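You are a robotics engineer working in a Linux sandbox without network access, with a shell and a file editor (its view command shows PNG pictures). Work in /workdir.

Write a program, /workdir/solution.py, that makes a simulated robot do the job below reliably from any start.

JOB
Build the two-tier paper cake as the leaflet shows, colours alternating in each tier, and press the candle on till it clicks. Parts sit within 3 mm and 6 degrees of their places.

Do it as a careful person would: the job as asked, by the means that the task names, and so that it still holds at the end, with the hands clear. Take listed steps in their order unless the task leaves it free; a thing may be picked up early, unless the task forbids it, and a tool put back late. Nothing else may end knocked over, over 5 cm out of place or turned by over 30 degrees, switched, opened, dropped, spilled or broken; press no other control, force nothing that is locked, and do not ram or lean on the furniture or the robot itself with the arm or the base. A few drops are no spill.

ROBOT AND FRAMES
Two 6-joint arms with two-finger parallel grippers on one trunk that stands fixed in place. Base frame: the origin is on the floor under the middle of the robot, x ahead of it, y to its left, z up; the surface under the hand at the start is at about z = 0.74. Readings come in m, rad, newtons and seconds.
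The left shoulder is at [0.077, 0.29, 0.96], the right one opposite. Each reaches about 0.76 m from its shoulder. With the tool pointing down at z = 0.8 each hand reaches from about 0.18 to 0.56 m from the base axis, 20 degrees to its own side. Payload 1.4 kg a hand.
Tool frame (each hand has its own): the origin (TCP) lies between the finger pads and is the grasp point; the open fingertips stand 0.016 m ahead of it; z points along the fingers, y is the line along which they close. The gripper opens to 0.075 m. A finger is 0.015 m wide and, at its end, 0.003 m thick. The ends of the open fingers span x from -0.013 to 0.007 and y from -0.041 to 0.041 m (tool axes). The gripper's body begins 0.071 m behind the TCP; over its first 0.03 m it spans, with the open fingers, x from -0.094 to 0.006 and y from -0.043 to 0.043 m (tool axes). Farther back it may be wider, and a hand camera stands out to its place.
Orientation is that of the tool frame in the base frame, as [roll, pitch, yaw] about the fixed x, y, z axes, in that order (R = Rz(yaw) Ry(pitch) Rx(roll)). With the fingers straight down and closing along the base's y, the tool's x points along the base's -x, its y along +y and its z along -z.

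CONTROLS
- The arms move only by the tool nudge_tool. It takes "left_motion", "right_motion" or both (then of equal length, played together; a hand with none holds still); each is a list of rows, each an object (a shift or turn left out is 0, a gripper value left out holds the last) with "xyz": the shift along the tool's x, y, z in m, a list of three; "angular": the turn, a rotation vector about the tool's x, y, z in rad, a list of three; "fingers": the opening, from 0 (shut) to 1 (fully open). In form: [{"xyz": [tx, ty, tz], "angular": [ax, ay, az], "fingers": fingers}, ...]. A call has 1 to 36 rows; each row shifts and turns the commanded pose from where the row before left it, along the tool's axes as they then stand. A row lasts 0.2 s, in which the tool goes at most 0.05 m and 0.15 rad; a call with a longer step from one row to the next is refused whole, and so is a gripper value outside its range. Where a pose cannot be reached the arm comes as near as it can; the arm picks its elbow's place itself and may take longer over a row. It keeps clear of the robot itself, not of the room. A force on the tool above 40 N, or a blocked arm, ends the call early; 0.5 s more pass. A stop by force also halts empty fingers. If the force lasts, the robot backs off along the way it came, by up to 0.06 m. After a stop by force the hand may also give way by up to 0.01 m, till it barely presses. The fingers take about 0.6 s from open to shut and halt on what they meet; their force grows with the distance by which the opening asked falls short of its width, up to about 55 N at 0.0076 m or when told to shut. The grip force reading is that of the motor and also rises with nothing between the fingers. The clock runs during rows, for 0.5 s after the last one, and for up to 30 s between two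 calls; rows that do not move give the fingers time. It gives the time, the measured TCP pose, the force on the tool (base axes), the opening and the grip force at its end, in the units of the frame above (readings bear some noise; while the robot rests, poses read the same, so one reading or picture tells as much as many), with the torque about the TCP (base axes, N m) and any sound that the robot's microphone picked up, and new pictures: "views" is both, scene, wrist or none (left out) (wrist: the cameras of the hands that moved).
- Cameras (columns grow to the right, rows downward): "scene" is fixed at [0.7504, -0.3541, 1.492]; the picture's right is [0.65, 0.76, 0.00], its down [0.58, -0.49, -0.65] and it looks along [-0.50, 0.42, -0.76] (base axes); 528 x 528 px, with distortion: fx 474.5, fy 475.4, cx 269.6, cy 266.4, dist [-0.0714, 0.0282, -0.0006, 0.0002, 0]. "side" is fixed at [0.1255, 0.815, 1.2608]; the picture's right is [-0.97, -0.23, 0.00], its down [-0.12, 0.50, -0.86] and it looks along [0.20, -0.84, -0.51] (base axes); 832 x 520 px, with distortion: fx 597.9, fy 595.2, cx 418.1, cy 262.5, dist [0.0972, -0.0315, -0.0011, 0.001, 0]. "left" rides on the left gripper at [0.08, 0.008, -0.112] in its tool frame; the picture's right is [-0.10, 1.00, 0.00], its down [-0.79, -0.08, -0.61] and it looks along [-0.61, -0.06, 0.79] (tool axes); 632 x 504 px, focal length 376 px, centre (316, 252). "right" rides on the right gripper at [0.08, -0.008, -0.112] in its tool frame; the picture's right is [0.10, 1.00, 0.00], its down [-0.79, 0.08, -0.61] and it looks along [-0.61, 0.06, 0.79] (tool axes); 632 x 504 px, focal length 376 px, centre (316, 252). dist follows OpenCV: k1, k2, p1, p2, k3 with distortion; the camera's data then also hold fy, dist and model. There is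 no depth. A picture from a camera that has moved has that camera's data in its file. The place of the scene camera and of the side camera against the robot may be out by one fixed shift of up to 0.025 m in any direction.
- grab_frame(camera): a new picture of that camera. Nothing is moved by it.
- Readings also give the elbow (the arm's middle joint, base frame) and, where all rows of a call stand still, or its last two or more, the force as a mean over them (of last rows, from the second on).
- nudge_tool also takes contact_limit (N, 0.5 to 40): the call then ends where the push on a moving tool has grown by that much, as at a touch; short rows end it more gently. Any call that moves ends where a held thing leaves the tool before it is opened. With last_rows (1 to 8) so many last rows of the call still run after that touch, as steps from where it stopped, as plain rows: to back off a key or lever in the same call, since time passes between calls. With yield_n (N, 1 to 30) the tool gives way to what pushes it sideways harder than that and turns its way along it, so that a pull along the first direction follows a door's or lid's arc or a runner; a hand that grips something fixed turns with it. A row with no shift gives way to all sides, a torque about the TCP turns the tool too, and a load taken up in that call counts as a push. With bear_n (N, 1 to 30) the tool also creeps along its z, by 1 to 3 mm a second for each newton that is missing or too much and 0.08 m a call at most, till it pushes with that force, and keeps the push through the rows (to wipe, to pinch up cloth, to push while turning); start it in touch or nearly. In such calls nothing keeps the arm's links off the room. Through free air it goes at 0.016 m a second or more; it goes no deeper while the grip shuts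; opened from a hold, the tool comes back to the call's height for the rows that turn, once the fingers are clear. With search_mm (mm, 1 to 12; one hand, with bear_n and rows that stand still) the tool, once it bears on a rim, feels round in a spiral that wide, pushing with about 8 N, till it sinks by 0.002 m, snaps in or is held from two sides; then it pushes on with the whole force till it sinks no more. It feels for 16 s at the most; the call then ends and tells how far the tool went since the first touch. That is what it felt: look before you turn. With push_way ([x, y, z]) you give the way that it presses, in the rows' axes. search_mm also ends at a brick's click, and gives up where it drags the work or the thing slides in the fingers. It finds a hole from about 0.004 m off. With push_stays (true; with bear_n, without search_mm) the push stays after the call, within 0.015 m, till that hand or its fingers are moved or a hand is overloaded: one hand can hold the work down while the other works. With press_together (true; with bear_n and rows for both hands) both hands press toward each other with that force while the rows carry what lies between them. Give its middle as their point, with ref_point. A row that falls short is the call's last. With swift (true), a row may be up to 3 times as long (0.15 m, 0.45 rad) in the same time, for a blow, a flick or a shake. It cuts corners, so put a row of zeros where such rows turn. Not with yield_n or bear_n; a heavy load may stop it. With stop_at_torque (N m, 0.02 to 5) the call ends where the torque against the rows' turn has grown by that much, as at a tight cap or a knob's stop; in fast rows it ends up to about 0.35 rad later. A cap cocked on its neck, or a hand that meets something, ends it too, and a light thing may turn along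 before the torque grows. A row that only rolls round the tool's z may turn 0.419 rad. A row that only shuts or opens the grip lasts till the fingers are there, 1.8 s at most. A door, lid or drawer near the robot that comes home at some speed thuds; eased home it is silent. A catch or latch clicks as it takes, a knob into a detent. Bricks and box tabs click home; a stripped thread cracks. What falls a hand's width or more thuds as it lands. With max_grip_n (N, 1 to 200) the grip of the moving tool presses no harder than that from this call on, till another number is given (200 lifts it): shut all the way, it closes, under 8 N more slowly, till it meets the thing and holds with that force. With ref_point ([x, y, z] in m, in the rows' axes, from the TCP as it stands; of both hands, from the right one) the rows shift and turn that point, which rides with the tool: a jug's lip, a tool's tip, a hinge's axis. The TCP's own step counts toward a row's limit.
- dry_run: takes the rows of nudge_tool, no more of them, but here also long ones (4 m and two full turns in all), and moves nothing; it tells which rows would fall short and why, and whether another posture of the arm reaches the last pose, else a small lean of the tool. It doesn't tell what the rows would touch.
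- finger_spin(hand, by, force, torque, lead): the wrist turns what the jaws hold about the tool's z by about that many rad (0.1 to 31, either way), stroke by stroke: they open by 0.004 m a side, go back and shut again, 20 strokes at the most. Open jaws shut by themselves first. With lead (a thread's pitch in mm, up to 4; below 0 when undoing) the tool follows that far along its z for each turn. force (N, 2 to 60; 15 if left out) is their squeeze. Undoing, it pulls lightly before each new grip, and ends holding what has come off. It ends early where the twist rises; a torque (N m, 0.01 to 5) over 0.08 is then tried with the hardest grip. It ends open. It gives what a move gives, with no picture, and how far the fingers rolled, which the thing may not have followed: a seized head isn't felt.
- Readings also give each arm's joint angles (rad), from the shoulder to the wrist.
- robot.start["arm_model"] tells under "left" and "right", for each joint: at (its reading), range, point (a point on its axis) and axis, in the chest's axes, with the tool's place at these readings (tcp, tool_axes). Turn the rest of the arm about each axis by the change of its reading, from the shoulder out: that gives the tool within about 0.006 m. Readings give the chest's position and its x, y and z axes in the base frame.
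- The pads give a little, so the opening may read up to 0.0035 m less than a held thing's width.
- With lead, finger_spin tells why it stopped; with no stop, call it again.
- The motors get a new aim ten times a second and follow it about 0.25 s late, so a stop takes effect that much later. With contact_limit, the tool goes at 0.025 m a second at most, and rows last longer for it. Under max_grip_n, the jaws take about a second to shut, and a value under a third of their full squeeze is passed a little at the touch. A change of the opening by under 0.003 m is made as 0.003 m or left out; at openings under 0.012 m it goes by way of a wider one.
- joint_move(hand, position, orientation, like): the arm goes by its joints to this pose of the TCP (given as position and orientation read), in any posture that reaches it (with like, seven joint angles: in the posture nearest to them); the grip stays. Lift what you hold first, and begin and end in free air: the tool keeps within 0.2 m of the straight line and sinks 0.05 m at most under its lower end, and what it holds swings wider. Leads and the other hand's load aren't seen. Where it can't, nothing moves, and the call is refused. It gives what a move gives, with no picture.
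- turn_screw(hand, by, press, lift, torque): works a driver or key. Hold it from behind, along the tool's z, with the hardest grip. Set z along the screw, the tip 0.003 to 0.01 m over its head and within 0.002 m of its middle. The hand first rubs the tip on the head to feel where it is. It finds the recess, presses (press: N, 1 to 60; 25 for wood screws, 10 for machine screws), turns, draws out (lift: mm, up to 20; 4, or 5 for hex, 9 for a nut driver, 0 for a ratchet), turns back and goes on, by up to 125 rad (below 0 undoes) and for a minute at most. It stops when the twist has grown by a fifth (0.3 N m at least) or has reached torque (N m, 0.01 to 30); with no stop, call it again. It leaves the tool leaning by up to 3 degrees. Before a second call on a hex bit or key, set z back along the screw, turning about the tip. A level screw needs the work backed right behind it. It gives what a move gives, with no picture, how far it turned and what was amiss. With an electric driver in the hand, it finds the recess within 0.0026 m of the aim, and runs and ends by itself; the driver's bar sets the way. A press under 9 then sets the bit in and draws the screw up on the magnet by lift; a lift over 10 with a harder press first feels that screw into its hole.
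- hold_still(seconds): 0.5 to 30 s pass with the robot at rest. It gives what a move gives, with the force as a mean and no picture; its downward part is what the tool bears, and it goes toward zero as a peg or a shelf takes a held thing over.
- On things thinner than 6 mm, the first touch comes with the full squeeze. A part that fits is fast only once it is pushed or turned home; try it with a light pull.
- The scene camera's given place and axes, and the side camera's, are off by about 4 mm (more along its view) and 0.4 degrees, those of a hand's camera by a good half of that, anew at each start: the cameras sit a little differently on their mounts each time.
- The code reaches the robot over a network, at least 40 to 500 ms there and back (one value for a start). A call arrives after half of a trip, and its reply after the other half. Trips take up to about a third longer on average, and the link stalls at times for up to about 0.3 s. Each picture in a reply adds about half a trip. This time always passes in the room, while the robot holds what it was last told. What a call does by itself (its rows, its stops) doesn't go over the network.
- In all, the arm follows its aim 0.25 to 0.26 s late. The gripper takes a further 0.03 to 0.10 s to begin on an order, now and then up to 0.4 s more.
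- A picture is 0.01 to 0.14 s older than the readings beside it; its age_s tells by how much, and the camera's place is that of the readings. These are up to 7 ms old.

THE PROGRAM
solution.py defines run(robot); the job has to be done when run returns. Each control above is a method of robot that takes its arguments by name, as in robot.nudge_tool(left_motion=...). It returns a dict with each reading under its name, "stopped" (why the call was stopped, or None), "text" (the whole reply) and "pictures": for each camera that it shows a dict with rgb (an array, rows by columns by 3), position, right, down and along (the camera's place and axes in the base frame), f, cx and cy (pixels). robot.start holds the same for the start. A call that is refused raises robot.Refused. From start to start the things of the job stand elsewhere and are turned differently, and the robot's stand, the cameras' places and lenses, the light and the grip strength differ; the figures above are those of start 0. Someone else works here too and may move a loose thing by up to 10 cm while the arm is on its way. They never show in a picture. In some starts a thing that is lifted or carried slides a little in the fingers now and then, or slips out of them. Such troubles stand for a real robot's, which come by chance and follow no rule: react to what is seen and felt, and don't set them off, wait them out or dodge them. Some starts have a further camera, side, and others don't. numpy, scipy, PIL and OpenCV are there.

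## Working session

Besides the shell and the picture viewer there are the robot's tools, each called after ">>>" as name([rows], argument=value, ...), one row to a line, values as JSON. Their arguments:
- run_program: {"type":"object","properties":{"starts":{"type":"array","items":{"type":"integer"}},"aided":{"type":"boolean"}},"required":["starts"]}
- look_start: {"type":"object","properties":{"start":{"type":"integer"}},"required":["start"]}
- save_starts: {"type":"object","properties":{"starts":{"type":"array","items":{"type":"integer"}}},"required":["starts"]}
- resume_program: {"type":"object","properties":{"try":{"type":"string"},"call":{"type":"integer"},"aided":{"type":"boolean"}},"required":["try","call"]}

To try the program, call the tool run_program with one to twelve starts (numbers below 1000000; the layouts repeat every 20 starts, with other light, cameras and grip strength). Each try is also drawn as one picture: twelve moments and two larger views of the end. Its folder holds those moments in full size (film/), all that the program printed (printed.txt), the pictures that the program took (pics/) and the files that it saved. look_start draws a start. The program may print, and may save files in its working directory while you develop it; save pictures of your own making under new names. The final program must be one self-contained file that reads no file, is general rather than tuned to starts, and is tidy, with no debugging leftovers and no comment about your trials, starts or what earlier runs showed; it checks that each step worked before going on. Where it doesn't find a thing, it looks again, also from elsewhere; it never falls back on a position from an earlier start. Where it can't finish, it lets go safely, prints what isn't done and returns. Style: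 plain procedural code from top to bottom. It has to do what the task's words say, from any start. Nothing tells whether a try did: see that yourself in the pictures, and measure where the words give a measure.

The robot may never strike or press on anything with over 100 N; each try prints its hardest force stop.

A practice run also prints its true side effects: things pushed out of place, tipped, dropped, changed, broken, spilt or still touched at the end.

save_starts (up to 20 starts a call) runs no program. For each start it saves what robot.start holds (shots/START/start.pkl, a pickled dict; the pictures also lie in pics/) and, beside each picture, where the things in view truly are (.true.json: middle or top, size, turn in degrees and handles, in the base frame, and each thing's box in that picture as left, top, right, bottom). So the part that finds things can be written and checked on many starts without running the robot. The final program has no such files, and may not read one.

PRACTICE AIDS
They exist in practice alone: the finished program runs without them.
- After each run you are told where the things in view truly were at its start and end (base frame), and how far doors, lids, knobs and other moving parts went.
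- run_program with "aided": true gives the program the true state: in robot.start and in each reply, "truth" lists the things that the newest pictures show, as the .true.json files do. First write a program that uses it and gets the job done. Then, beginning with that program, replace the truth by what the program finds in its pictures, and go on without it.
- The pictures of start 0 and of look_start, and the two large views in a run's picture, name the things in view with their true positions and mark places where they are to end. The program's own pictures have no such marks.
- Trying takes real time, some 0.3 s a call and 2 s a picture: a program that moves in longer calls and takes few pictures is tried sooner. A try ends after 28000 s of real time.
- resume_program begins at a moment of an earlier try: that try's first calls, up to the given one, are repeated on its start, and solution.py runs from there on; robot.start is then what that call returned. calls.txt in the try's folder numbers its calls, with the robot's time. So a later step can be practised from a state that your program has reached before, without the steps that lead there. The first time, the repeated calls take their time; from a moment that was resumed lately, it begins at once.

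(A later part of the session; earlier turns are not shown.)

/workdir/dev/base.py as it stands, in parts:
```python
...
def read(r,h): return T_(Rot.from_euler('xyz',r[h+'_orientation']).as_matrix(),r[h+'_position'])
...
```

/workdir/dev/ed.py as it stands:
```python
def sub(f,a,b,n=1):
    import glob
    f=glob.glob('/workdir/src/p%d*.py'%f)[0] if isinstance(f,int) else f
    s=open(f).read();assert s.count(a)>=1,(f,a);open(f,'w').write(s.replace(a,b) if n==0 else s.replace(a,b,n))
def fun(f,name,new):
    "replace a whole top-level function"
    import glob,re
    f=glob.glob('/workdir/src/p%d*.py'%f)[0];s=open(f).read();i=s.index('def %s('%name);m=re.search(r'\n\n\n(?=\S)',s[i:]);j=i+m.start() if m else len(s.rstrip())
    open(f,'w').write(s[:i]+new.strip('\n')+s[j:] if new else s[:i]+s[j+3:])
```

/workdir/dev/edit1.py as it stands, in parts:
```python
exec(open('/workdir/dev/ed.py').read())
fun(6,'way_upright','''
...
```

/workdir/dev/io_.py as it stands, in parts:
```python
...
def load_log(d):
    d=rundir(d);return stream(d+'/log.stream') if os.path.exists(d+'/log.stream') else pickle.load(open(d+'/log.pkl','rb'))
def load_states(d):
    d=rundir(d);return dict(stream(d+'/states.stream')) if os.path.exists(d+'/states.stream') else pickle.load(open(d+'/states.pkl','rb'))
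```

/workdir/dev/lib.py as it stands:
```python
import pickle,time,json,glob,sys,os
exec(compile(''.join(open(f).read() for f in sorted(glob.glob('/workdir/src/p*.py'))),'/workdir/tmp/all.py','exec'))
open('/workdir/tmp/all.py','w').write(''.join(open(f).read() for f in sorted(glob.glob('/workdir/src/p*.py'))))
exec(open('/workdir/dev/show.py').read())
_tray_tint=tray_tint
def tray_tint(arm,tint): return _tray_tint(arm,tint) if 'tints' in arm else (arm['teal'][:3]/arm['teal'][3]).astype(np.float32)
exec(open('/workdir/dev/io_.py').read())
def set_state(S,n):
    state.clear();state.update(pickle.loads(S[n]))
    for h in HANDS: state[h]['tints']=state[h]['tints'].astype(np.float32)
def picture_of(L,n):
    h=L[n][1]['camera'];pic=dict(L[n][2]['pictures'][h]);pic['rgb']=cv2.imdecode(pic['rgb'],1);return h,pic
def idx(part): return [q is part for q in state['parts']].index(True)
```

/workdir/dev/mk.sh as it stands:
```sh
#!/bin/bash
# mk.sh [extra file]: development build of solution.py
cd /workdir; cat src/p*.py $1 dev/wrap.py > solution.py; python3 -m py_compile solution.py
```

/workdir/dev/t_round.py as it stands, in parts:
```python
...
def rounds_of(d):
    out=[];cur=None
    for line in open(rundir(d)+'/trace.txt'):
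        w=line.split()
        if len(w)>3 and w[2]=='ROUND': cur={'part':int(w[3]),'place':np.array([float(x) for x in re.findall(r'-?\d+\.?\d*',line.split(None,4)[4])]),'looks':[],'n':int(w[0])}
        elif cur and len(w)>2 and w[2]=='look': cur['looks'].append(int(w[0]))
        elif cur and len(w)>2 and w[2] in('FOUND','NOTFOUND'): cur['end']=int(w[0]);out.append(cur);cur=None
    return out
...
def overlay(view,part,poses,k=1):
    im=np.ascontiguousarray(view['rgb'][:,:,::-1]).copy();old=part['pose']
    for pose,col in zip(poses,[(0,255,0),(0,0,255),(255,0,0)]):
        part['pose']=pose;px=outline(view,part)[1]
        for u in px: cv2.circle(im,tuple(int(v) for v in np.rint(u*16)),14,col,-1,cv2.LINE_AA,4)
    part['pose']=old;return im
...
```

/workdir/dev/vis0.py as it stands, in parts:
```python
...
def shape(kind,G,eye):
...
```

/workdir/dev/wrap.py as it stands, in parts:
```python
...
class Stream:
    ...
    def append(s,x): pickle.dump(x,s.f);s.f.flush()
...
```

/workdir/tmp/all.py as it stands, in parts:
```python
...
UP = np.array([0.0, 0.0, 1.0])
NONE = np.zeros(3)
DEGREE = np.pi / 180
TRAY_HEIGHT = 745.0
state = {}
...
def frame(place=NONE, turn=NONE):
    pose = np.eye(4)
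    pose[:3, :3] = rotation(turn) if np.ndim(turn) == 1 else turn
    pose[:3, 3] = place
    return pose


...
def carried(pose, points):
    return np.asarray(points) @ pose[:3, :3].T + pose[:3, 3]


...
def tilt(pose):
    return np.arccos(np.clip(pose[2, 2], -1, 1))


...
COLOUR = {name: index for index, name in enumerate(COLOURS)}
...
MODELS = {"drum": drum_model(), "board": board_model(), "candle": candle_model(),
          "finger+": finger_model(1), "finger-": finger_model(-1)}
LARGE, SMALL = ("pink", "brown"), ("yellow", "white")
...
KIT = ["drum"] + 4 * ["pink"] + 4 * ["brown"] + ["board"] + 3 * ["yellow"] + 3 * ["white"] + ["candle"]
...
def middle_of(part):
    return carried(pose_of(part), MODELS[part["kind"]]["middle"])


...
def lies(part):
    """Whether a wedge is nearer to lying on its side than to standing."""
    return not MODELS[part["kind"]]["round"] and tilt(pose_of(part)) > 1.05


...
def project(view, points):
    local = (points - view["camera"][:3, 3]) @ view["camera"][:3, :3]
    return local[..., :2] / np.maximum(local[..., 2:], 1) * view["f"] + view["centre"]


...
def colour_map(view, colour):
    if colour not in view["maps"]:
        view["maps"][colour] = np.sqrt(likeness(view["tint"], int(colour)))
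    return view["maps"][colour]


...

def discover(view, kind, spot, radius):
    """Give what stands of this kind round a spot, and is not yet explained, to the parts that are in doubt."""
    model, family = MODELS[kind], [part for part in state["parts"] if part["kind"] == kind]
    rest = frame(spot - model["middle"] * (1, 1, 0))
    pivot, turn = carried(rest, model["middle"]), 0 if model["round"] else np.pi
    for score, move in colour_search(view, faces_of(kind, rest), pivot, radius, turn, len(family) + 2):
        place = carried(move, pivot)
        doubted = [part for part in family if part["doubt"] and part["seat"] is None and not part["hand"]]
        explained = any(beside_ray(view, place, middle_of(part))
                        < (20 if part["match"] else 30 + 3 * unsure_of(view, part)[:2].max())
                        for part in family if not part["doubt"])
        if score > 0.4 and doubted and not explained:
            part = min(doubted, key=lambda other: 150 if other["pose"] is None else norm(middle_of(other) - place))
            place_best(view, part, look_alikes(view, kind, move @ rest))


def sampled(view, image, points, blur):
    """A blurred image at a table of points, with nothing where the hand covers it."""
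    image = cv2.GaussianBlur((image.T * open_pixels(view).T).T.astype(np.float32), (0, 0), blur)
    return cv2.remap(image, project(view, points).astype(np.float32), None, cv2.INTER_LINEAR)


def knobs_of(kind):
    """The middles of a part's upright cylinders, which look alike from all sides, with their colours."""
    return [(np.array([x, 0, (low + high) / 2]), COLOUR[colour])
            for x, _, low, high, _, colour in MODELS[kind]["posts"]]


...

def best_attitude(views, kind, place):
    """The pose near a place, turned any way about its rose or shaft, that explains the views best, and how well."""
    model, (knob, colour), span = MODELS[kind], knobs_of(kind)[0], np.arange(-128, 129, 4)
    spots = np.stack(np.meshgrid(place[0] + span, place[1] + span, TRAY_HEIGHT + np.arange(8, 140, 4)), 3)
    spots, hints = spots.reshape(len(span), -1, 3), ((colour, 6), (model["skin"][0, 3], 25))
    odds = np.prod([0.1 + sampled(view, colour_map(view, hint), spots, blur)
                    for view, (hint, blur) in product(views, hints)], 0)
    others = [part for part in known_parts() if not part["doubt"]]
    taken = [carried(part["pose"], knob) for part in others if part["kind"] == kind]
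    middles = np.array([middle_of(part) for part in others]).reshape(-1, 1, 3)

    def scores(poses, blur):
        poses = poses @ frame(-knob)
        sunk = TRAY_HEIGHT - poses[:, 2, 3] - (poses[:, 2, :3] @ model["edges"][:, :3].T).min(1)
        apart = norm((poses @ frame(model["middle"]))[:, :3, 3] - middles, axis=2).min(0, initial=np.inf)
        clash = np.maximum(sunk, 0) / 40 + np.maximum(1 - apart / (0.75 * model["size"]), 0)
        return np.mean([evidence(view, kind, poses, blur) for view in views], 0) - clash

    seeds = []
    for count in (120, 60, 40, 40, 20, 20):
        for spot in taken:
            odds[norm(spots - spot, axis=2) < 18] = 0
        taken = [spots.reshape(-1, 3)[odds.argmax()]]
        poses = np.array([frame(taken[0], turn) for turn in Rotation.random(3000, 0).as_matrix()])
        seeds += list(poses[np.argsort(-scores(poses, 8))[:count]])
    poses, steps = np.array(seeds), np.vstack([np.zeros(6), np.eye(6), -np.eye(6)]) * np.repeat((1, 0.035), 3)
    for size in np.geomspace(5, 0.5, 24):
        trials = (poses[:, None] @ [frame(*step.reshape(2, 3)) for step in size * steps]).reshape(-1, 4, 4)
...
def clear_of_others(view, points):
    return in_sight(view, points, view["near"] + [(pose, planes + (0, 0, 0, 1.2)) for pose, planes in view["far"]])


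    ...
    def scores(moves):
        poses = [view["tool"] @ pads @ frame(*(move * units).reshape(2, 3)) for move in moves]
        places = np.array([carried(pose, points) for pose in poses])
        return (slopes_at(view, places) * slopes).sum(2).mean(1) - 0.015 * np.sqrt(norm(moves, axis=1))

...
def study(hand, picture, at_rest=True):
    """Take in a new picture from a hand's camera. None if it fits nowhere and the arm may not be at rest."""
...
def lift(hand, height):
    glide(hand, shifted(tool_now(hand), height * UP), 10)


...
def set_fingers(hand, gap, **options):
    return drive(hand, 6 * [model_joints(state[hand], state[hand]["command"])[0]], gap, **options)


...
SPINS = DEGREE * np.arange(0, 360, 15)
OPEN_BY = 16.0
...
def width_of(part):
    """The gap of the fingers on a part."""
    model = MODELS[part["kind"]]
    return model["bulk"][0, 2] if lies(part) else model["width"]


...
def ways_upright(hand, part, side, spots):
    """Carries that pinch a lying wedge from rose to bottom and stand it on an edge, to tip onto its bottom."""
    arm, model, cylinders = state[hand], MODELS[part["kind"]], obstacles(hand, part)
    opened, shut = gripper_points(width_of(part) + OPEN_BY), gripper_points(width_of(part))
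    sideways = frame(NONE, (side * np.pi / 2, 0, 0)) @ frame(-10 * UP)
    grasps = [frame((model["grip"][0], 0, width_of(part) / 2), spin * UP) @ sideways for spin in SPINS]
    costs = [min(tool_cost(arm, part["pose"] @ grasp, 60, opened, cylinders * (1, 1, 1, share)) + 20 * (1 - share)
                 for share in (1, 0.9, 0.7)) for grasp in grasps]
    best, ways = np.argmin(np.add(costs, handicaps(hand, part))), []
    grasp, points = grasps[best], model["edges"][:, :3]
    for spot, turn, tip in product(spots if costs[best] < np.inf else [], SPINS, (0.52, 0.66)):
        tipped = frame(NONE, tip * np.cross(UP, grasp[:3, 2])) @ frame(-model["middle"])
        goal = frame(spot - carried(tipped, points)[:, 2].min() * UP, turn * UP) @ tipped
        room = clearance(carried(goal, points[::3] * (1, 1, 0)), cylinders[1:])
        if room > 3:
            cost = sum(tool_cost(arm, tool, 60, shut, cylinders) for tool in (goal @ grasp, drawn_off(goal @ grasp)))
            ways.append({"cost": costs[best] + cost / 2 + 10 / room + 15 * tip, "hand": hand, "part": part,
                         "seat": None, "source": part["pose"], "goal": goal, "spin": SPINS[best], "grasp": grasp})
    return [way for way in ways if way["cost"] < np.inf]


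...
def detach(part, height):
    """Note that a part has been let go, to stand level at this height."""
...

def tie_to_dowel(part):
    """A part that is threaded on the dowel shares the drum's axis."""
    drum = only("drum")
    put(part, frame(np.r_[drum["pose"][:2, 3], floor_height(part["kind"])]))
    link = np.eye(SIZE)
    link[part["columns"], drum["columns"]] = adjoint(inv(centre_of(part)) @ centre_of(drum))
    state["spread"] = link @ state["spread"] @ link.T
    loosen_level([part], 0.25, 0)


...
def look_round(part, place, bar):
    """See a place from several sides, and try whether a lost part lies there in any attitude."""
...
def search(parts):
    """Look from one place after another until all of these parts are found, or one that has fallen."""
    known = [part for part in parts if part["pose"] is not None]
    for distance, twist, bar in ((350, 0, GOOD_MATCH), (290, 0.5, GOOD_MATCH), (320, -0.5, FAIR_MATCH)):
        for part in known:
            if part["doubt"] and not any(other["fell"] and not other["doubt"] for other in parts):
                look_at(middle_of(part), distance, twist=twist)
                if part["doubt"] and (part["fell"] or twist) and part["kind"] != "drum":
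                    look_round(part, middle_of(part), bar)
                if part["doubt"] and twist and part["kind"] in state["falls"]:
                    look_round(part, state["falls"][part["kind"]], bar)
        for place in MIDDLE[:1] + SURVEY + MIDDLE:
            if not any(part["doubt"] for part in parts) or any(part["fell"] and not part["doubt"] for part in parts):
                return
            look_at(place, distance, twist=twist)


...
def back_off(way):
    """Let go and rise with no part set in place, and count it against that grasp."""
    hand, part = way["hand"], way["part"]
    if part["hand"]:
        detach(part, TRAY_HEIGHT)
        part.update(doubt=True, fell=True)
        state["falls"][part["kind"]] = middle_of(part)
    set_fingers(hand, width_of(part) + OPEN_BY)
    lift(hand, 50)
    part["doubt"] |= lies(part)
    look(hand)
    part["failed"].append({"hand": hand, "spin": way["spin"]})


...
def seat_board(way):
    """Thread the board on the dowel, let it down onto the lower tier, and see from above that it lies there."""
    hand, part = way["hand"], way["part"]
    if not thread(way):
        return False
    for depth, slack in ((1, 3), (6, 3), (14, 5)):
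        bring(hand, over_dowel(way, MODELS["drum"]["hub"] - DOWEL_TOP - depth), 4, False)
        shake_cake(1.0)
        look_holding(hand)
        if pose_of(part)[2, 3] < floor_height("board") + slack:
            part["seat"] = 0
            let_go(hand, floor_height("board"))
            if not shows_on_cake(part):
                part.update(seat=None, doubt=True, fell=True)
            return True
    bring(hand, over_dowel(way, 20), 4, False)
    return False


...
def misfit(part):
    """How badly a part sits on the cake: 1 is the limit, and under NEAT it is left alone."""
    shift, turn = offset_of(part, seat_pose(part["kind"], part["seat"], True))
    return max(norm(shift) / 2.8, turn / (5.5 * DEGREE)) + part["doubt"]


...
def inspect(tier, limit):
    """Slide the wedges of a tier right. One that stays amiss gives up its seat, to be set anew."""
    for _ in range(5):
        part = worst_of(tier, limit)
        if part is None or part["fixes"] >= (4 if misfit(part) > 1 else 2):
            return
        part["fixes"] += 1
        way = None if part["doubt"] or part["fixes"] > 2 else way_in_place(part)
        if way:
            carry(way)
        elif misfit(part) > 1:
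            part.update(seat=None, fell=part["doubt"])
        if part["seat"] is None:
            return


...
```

```bash
cd /workdir && python3 - <<'EOF'
exec(open('/workdir/dev/ed.py').read())
sub(4,'''def knobs_of(kind):''','''def stray_in(view):
    """The spot of the tray where most of its floor is hidden by something unknown, and what share of it is."""
    grid = np.stack(np.meshgrid(np.arange(150, 700, 5.0), np.arange(-450, 600, 5.0), TRAY_HEIGHT), 3)[:, :, 0]
    spots, bare = grid.reshape(-1, 3), np.zeros(grid.shape[:2])
    for index in clear_of_others(view, spots):
        bare.flat[index] = cv2.pointPolygonTest(state["tray"], spots[index, :2], True) > 5
    hidden = cv2.blur(bare * sampled(view, colour_map(view, COLOUR["teal"]) < 0.1, grid, 1), (9, 9))
    return spots[hidden.argmax()], hidden.max()


def knobs_of(kind):''')
EOF
cat > dev/t_s1.py <<'EOF'
exec(open('/workdir/dev/t_round.py').read().split("if __name__")[0])
import random
for d in sorted(sum((glob.glob('/workdir/runs/%s*'%p) for p in sys.argv[1:]),[])):
    L=load_log(d);S=load_states(d);seen=set();out=[]
    def view_at(n):
        set_state(S,n);state.setdefault('falls',{});h,pic=picture_of(L,n);return study(h,pic)
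    R=rounds_of(d)
    for r in R:
        if r['part'] in seen or len(r['looks'])<2 or r['n'] not in S: continue
        seen.add(r['part']);kind=KIT[r['part']];v=view_at(r['n']);t=time.time();spot,share=stray_in(v)
        T=[np.array(t['centre'])*1e3 for n in r['looks']+[r['n']] for t in L[n][2].get('truth',[]) if kind in t['name'] and t['tilt']>9]
        out.append('%s %.2f off %s (was %s)'%(kind,share,*((int(norm((T[-1]-spot)[:2])),int(norm((T[-1]-r['place'])[:2]))) if T else (None,None))))
    ns=[n for n in S if isinstance(n,int) and n>30 and L[n][0]=='grab_frame'];random.seed(0);F=[]
    for n in random.sample(ns,25):
        v=view_at(n)
        if not any(p['doubt'] for p in state['parts']): F.append((round(stray_in(v)[1],2),n))
    print(d[-12:],'; '.join(out),'| false',[(float(a),b) for a,b in sorted(F)[-3:]],flush=True)
    del L,S
EOF
(OMP_NUM_THREADS=1 python3 dev/t_s1.py 045 > tmp/a.txt &  OMP_NUM_THREADS=1 python3 dev/t_s1.py 044 > tmp/b.txt; wait); cat tmp/a.txt tmp/b.txt | cut -c1-220
```

```text
045_start380 pink 1.00 off 15 (was 16); brown 1.00 off 7 (was 12); yellow 1.00 off 48 (was 37) | false [(0.11, 102), (0.9, 1256), (1.0, 1331)]
045_start381 pink 1.00 off 16 (was 20); brown 1.00 off 22 (was 16); yellow 0.91 off 8 (was 19) | false [(0.57, 651), (0.65, 702), (0.84, 661)]
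045_start383 pink 1.00 off 15 (was 20); brown 1.00 off 8 (was 31); yellow 0.96 off 9 (was 21) | false [(1.0, 452), (1.0, 492), (1.0, 725)]
045_start385 pink 1.00 off 17 (was 13) | false [(0.05, 133), (0.07, 109), (0.07, 130)]
045_start386 brown 1.00 off 13 (was 89) | false []
045_start389 pink 1.00 off 18 (was 32) | false [(0.63, 589), (1.0, 429), (1.0, 431)]
045_start392 pink 1.00 off 13 (was 34); brown 1.00 off 11 (was 37) | false [(0.16, 202), (0.31, 86), (0.57, 307)]
045_start397 yellow 1.00 off 17 (was 3) | false [(0.95, 508), (1.0, 406), (1.0, 630)]
044_start349 pink 1.00 off 21 (was 32); white 0.90 off 11 (was 53) | false [(0.2, 687), (0.33, 291), (1.0, 713)]
044_start350 pink 0.98 off 22 (was 40); brown 1.00 off 18 (was 23); yellow 1.00 off 200 (was 27) | false [(0.77, 711), (0.78, 834), (0.99, 764)]
044_start355 pink 1.00 off 17 (was 24); brown 1.00 off 9 (was 28) | false [(0.37, 420), (0.4, 630), (1.0, 732)]
044_start357 brown 1.00 off 17 (was 61); yellow 0.90 off 12 (was 29) | false [(0.4, 411), (0.41, 419), (0.71, 489)]
044_start358 pink 1.00 off 22 (was 13); brown 1.00 off 11 (was 28); yellow 1.00 off 83 (was 29) | false [(0.25, 430), (0.32, 452), (0.33, 204)]
044_start359 pink 1.00 off 43 (was 50); brown 1.00 off 30 (was 15); yellow 0.98 off 180 (was 17) | false [(0.83, 691), (0.9, 722), (1.0, 761)]
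044_start372 pink 1.00 off 16 (was 17) | false []
044_start373 pink 1.00 off 3 (was 29); brown 1.00 off 13 (was 13); white 0.89 off 6 (was 23) | false [(0.31, 446), (0.35, 149), (0.53, 758)]
```

```bash
cd /workdir && python3 - <<'EOF'
exec(open('/workdir/dev/ed.py').read())
fun(4,'stray_in','''def stray_in(view, kind):
    """The spot of the tray that shows most of this kind's colour with no known part to explain it, and how much."""
    grid = np.stack(np.meshgrid(np.arange(150, 700, 5.0), np.arange(-450, 600, 5.0), TRAY_HEIGHT), 3)[:, :, 0]
    spots, bare = grid.reshape(-1, 3), np.zeros(grid.shape[:2])
    for index in clear_of_others(view, spots):
        bare.flat[index] = cv2.pointPolygonTest(state["tray"], spots[index, :2], True) > 5
    shown = cv2.blur(bare * sampled(view, colour_map(view, MODELS[kind]["skin"][0, 3]), grid, 1), (9, 9))
    return spots[shown.argmax()], shown.max()
''')
s=open('dev/t_s1.py').read()
s=s.replace("stray_in(v)\n","stray_in(v,kind)\n").replace("F.append((round(stray_in(v)[1],2),n))","F+=[(round(stray_in(v,k)[1],2),n,k[0]) for k in LARGE+SMALL]").replace("[(float(a),b) for a,b in sorted(F)[-3:]]","[(float(a),b,c) for a,b,c in sorted(F)[-3:]]")
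open('dev/t_s1.py','w').write(s)
EOF
(OMP_NUM_THREADS=1 python3 dev/t_s1.py 045 > tmp/a.txt &  OMP_NUM_THREADS=1 python3 dev/t_s1.py 044 > tmp/b.txt; wait); cat tmp/a.txt tmp/b.txt | cut -c1-220
```

```text
045_start380 pink 0.42 off 19 (was 16); brown 0.27 off 17 (was 12); yellow 0.19 off 7 (was 37) | false [(0.13, 1331, 'b'), (0.14, 1331, 'w'), (0.16, 1411, 'w')]
045_start381 pink 0.52 off 19 (was 20); brown 0.27 off 17 (was 16); yellow 0.17 off 13 (was 19) | false [(0.11, 702, 'w'), (0.12, 661, 'b'), (0.13, 698, 'w')]
045_start383 pink 0.48 off 20 (was 20); brown 0.21 off 14 (was 31); yellow 0.50 off 11 (was 21) | false [(0.16, 425, 'w'), (0.16, 492, 'b'), (0.29, 428, 'w')]
045_start385 pink 0.63 off 22 (was 13) | false [(0.07, 145, 'w'), (0.08, 148, 'w'), (0.1, 130, 'w')]
045_start386 brown 0.36 off 5 (was 89) | false []
045_start389 pink 0.55 off 19 (was 32) | false [(0.16, 431, 'b'), (0.17, 355, 'w'), (0.29, 67, 'w')]
045_start392 pink 0.78 off 17 (was 34); brown 0.27 off 15 (was 37) | false [(0.11, 254, 'w'), (0.13, 202, 'w'), (0.13, 274, 'w')]
045_start397 yellow 0.40 off 10 (was 3) | false [(0.14, 630, 'b'), (0.15, 479, 'w'), (0.24, 352, 'w')]
044_start349 pink 0.46 off 22 (was 32); white 0.24 off 16 (was 53) | false [(0.12, 586, 'w'), (0.12, 713, 'b'), (0.16, 291, 'w')]
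044_start350 pink 0.42 off 27 (was 40); brown 0.22 off 23 (was 23); yellow 0.25 off 7 (was 27) | false [(0.12, 816, 'w'), (0.13, 764, 'b'), (0.13, 806, 'w')]
044_start355 pink 0.36 off 18 (was 24); brown 0.31 off 1 (was 28) | false [(0.13, 732, 'w'), (0.16, 660, 'w'), (0.17, 732, 'b')]
044_start357 brown 0.41 off 21 (was 61); yellow 0.26 off 17 (was 29) | false [(0.13, 97, 'w'), (0.25, 411, 'w'), (0.25, 419, 'w')]
044_start358 pink 0.58 off 38 (was 13); brown 0.21 off 4 (was 28); yellow 0.38 off 14 (was 29) | false [(0.1, 432, 'w'), (0.11, 281, 'w'), (0.12, 276, 'w')]
044_start359 pink 0.32 off 8 (was 50); brown 0.47 off 34 (was 15); yellow 0.44 off 11 (was 17) | false [(0.14, 691, 'w'), (0.15, 722, 'b'), (0.16, 648, 'w')]
044_start372 pink 0.67 off 14 (was 17) | false []
044_start373 pink 0.35 off 3 (was 29); brown 0.24 off 8 (was 13); white 0.23 off 13 (was 23) | false [(0.11, 677, 'w'), (0.11, 758, 'w'), (0.12, 770, 'w')]
```

```bash
cd /workdir && python3 - <<'EOF'
exec(open('/workdir/dev/ed.py').read())
fun(4,'stray_in','''def note_stray(view, kind):
    """Look for a fallen part where the tray shows most of its colour with no known part to explain it."""
    grid = np.stack(np.meshgrid(np.arange(150, 700, 5.0), np.arange(-450, 600, 5.0), TRAY_HEIGHT), 3)[:, :, 0]
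    spots, bare = grid.reshape(-1, 3), np.zeros(grid.shape[:2])
    for index in clear_of_others(view, spots):
        bare.flat[index] = cv2.pointPolygonTest(state["tray"], spots[index, :2], True) > 5
    shares = cv2.blur(bare * sampled(view, colour_map(view, MODELS[kind]["skin"][0, 3]), grid, 1), (9, 9))
    if shares.max() > state["falls"][kind]["share"]:
        state["falls"][kind] = {"place": spots[shares.argmax()], "share": shares.max()}
''')
sub(4,'''                discover(view, kind, spot, radius)
    note_tray''','''                discover(view, kind, spot, radius)
        if kind in state["falls"]:
            note_stray(view, kind)
    note_tray''')
sub(4,'''def best_attitude(views, kind, place):
    """The pose near a place, turned any way about its rose or shaft, that explains the views best, and how well."""
''','''def resting_poses(kind, place):
    """Poses round a place in which a part rests on the tray with one face or another."""
    model, span, poses = MODELS[kind], np.arange(-30, 31, 12), []
    for normal in model["solids"][0][:, :3]:
        axis = np.cross(UP, normal) + (1e-6, 0, 0)
        down = frame(NONE, np.arccos(-normal[2]) * axis / norm(axis)) @ frame(-model["middle"])
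        height = TRAY_HEIGHT - carried(down, model["edges"][:, :3])[:, 2].min()
        poses += [frame((place[0] + x, place[1] + y, height), turn * UP) @ down
                  for x, y, turn in product(span, span, SPINS)]
    return np.array(poses)


def best_attitude(views, kind, place):
    """The pose near a place that explains the views best, and how well.

    The guesses that it refines rest on the tray, or are turned any way about what looks like the rose or shaft.
    """
''')
sub(4,'''    seeds = []
    for count in''','''    poses = resting_poses(kind, place) @ frame(knob)
    seeds = list(poses[np.argsort(-scores(poses, 8))[:80]])
    for count in''')
sub(7,'''def tie_to_dowel(part):''','''def lose(part):
    """Note that a part has dropped, and may lie any way up."""
    part.update(seat=None, doubt=True, fell=True)
    state["falls"][part["kind"]] = {"place": middle_of(part), "share": 0.18}


def tie_to_dowel(part):''')
sub(7,'''                if part["doubt"] and (part["fell"] or twist) and part["kind"] != "drum":
                    look_round(part, middle_of(part), bar)
                if part["doubt"] and twist and part["kind"] in state["falls"]:
                    look_round(part, state["falls"][part["kind"]], bar)
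''','''                if part["doubt"] and (part["fell"] or twist) and part["kind"] in state["falls"]:
                    look_round(part, state["falls"][part["kind"]]["place"], bar)
                if part["doubt"] and twist and part["kind"] != "drum":
                    look_round(part, middle_of(part), bar)
''')
sub(7,'''        part.update(doubt=True, fell=True)
        state["falls"][part["kind"]] = middle_of(part)
    set_fingers(hand, width_of(part) + OPEN_BY)
    lift(hand, 50)
    part["doubt"] |= lies(part)
''','''        lose(part)
    elif lies(part):
        lose(part)
    set_fingers(hand, width_of(part) + OPEN_BY)
    lift(hand, 50)
''')
sub(7,'''    detach(part, TRAY_HEIGHT)
    part.update(doubt=True, fell=True)
''','''    detach(part, TRAY_HEIGHT)
    lose(part)
''')
sub(7,'''                part.update(seat=None, doubt=True, fell=True)
            return True''','''                lose(part)
            return True''')
sub(7,'''        elif misfit(part) > 1:
            part.update(seat=None, fell=part["doubt"])
''','''        elif part["doubt"]:
            lose(part)
        elif misfit(part) > 1:
            part["seat"] = None
''')
sub(6,"(0.52, 0.66)):","(0.52, 0.66, 0.78)):")
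EOF
cat > dev/t_r4.py <<'EOF'
# replay rounds with the place given by note_stray
exec(open('/workdir/dev/t_round.py').read().split("if __name__")[0])
rows=[]
for d in sorted(sum((glob.glob('/workdir/runs/%s*'%p) for p in sys.argv[2:]),[])):
    L=load_log(d);S=load_states(d);seen=set()
    def view_at(n,fall):
        set_state(S,n);state['falls']=fall;h,pic=picture_of(L,n);v=study(h,pic);v['rgb']=pic['rgb'];return v
    for r in rounds_of(d):
        if r['part'] in seen or len(r['looks'])<2 or r['n'] not in S: continue
        kind=KIT[r['part']]
        T=[t for n in r['looks']+[r['n']] for t in L[n][2].get('truth',[]) if kind in t['name'] and t['tilt']>9]
        if not T: continue
        seen.add(r['part']);fall={kind:{'place':r['place'],'share':0.18}};view_at(r['n'],fall);place=fall[kind]['place']
        views=[view_at(n,{}) for n in r['looks']];t=time.process_time();A,f=best_attitude(views,kind,place);c=np.array(T[-1]['centre'])*1e3
        print(d[-12:],kind,'score %.2f'%f,'tilt %d/%d'%(tilt(A)/DEGREE,T[-1]['tilt']),'off %d'%norm(carried(A,MODELS[kind]['middle'])-c),'place off %d'%norm((place-c)[:2]),'%.0f s'%(time.process_time()-t),flush=True)
        row=[]
        for v in views[:4:2]:
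            im=overlay(v,state['parts'][r['part']],[A]);u=np.clip(project(v,c).astype(int),90,v['size']-90);row.append(im[u[1]-90:u[1]+90,u[0]-90:u[0]+90])
        rows.append(np.hstack((row*2)[:2]))
    del L,S
while len(rows)%4: rows.append(rows[0]*0)
cv2.imwrite(sys.argv[1],np.vstack([np.hstack(rows[i:i+4]) for i in range(0,len(rows),4)]))
EOF
(OMP_NUM_THREADS=1 python3 dev/t_r4.py tmp/a.png 045 > tmp/a.txt 2>&1 &  OMP_NUM_THREADS=1 python3 dev/t_r4.py tmp/b.png 044 > tmp/b.txt 2>&1; wait); cat tmp/a.txt tmp/b.txt | cut -c1-220
```

```text
045_start380 pink score 0.88 tilt 89/90 off 6 place off 19 6 s
045_start380 brown score 0.62 tilt 90/90 off 40 place off 17 6 s
045_start380 yellow score 0.75 tilt 86/90 off 8 place off 7 5 s
045_start381 pink score 0.93 tilt 90/90 off 10 place off 19 7 s
045_start381 brown score 0.84 tilt 90/90 off 11 place off 17 7 s
045_start381 yellow score 0.64 tilt 87/90 off 2 place off 19 6 s
045_start383 pink score 1.01 tilt 88/90 off 3 place off 20 7 s
045_start383 brown score 0.72 tilt 89/90 off 4 place off 14 7 s
045_start383 yellow score 0.87 tilt 89/90 off 5 place off 11 6 s
045_start385 pink score 1.03 tilt 90/90 off 4 place off 22 7 s
045_start386 brown score 0.51 tilt 91/90 off 17 place off 5 7 s
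045_start389 pink score 0.97 tilt 90/90 off 9 place off 19 6 s
045_start392 pink score 0.81 tilt 90/90 off 5 place off 17 7 s
045_start392 brown score 0.76 tilt 107/108 off 11 place off 15 7 s
045_start397 yellow score 0.84 tilt 89/90 off 4 place off 10 6 s
044_start349 pink score 0.90 tilt 90/90 off 7 place off 22 6 s
044_start349 white score 0.68 tilt 88/90 off 10 place off 16 5 s
044_start350 pink score 0.72 tilt 87/86 off 9 place off 27 6 s
044_start350 brown score 0.71 tilt 89/90 off 5 place off 23 7 s
044_start350 yellow score 0.74 tilt 85/90 off 8 place off 7 6 s
044_start355 pink score 0.86 tilt 89/90 off 11 place off 18 7 s
044_start355 brown score 0.76 tilt 90/90 off 54 place off 1 8 s
044_start357 brown score 0.75 tilt 90/90 off 12 place off 21 7 s
044_start357 yellow score 0.85 tilt 89/90 off 13 place off 17 6 s
044_start358 pink score 0.99 tilt 89/90 off 17 place off 38 7 s
044_start358 brown score 0.72 tilt 88/90 off 19 place off 4 7 s
044_start358 yellow score 0.86 tilt 89/90 off 15 place off 14 6 s
044_start359 pink score 0.75 tilt 85/90 off 8 place off 8 7 s
044_start359 brown score 0.82 tilt 92/90 off 12 place off 34 7 s
044_start359 yellow score 0.84 tilt 90/90 off 8 place off 11 6 s
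044_start372 pink score 0.94 tilt 90/90 off 2 place off 14 6 s
044_start373 pink score 0.64 tilt 89/90 off 15 place off 3 7 s
044_start373 brown score 0.76 tilt 90/90 off 9 place off 8 7 s
044_start373 white score 0.75 tilt 90/90 off 10 place off 13 6 s
```

View /workdir/tmp/a.png

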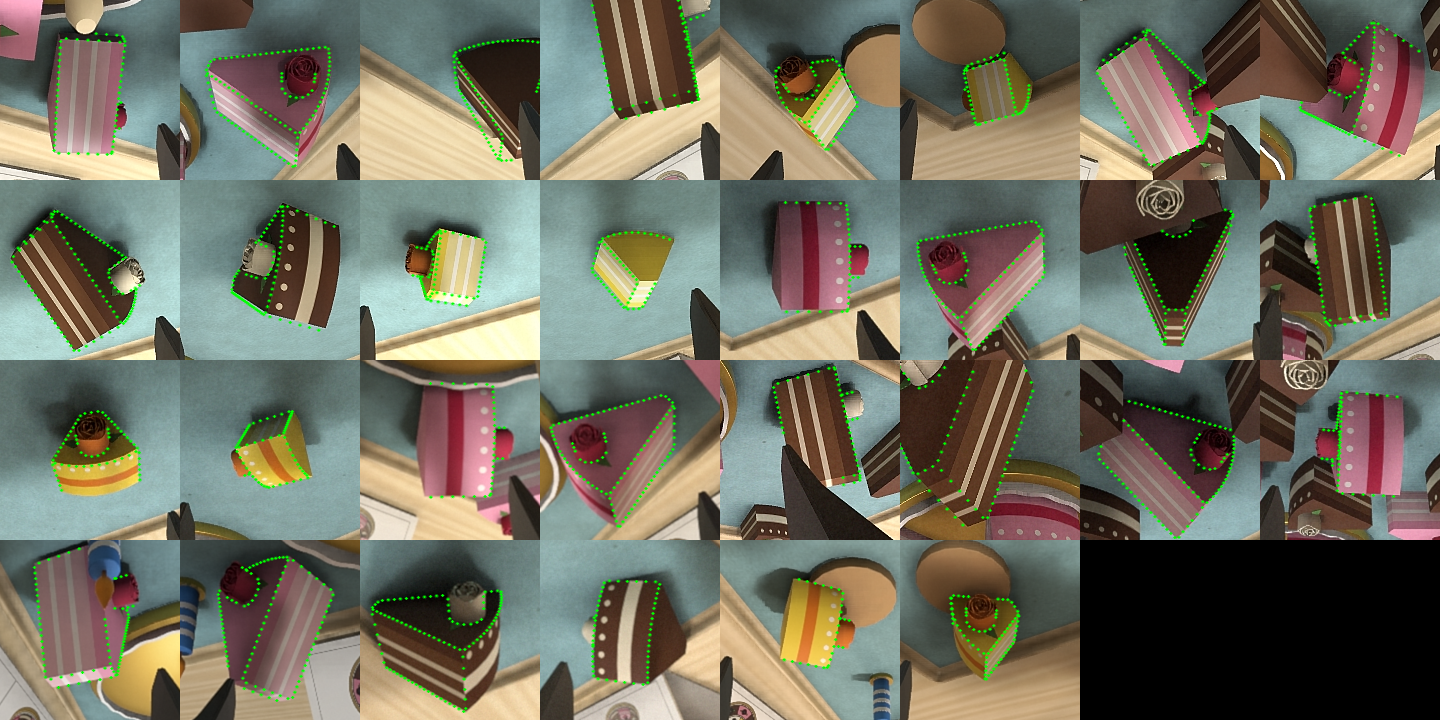

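View /workdir/tmp/b.png

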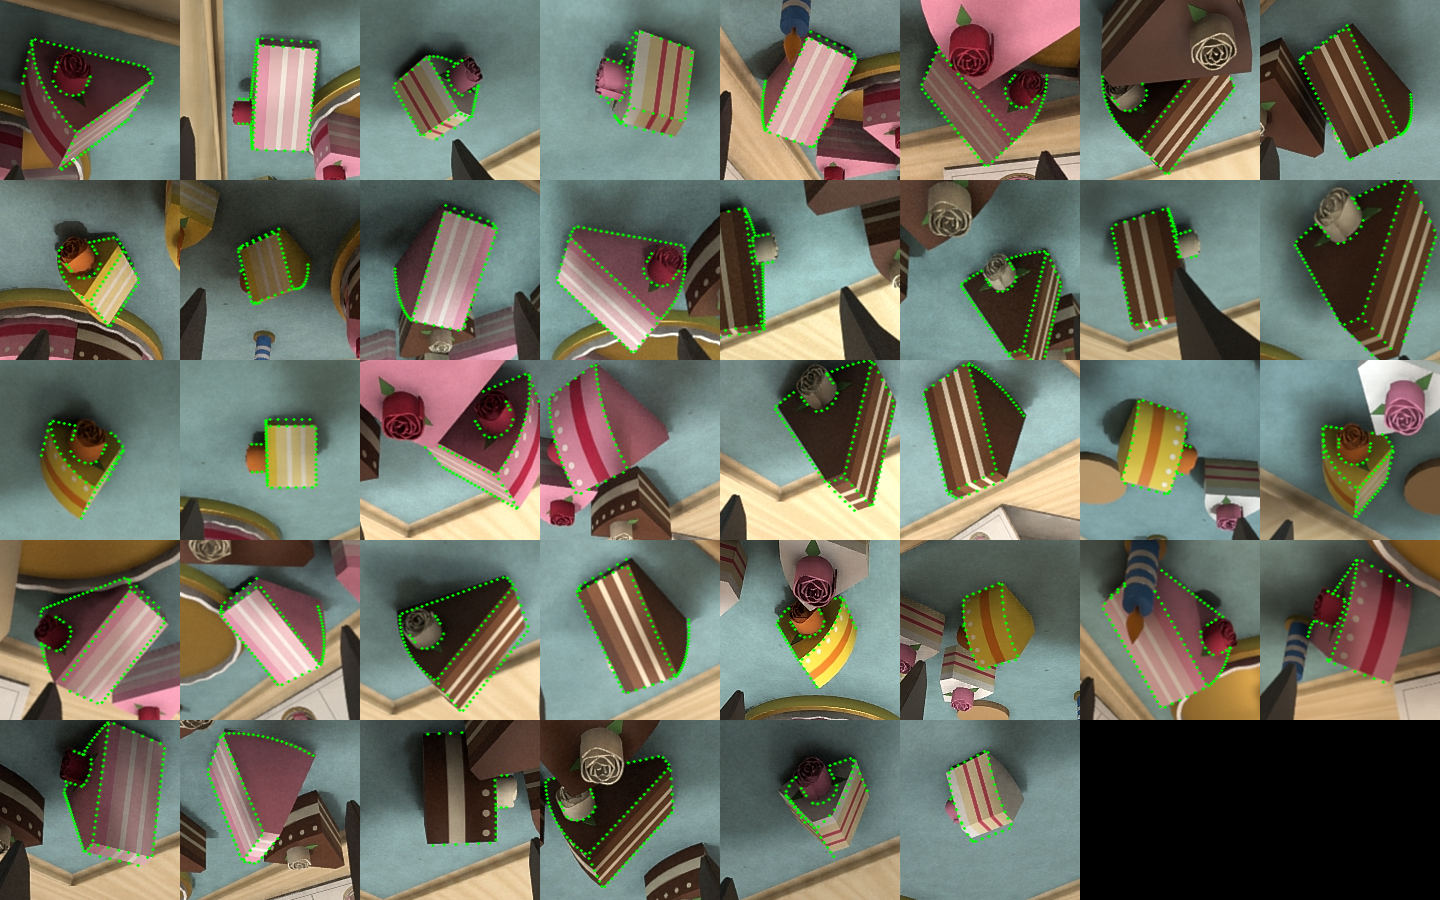

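```bash
cd /workdir && cat src/p*.py | awk 'length>120'; cp -r src tmp/src_v12b && bash dev/mk.sh dev/x_toss.py
```

```text
(no output)
```

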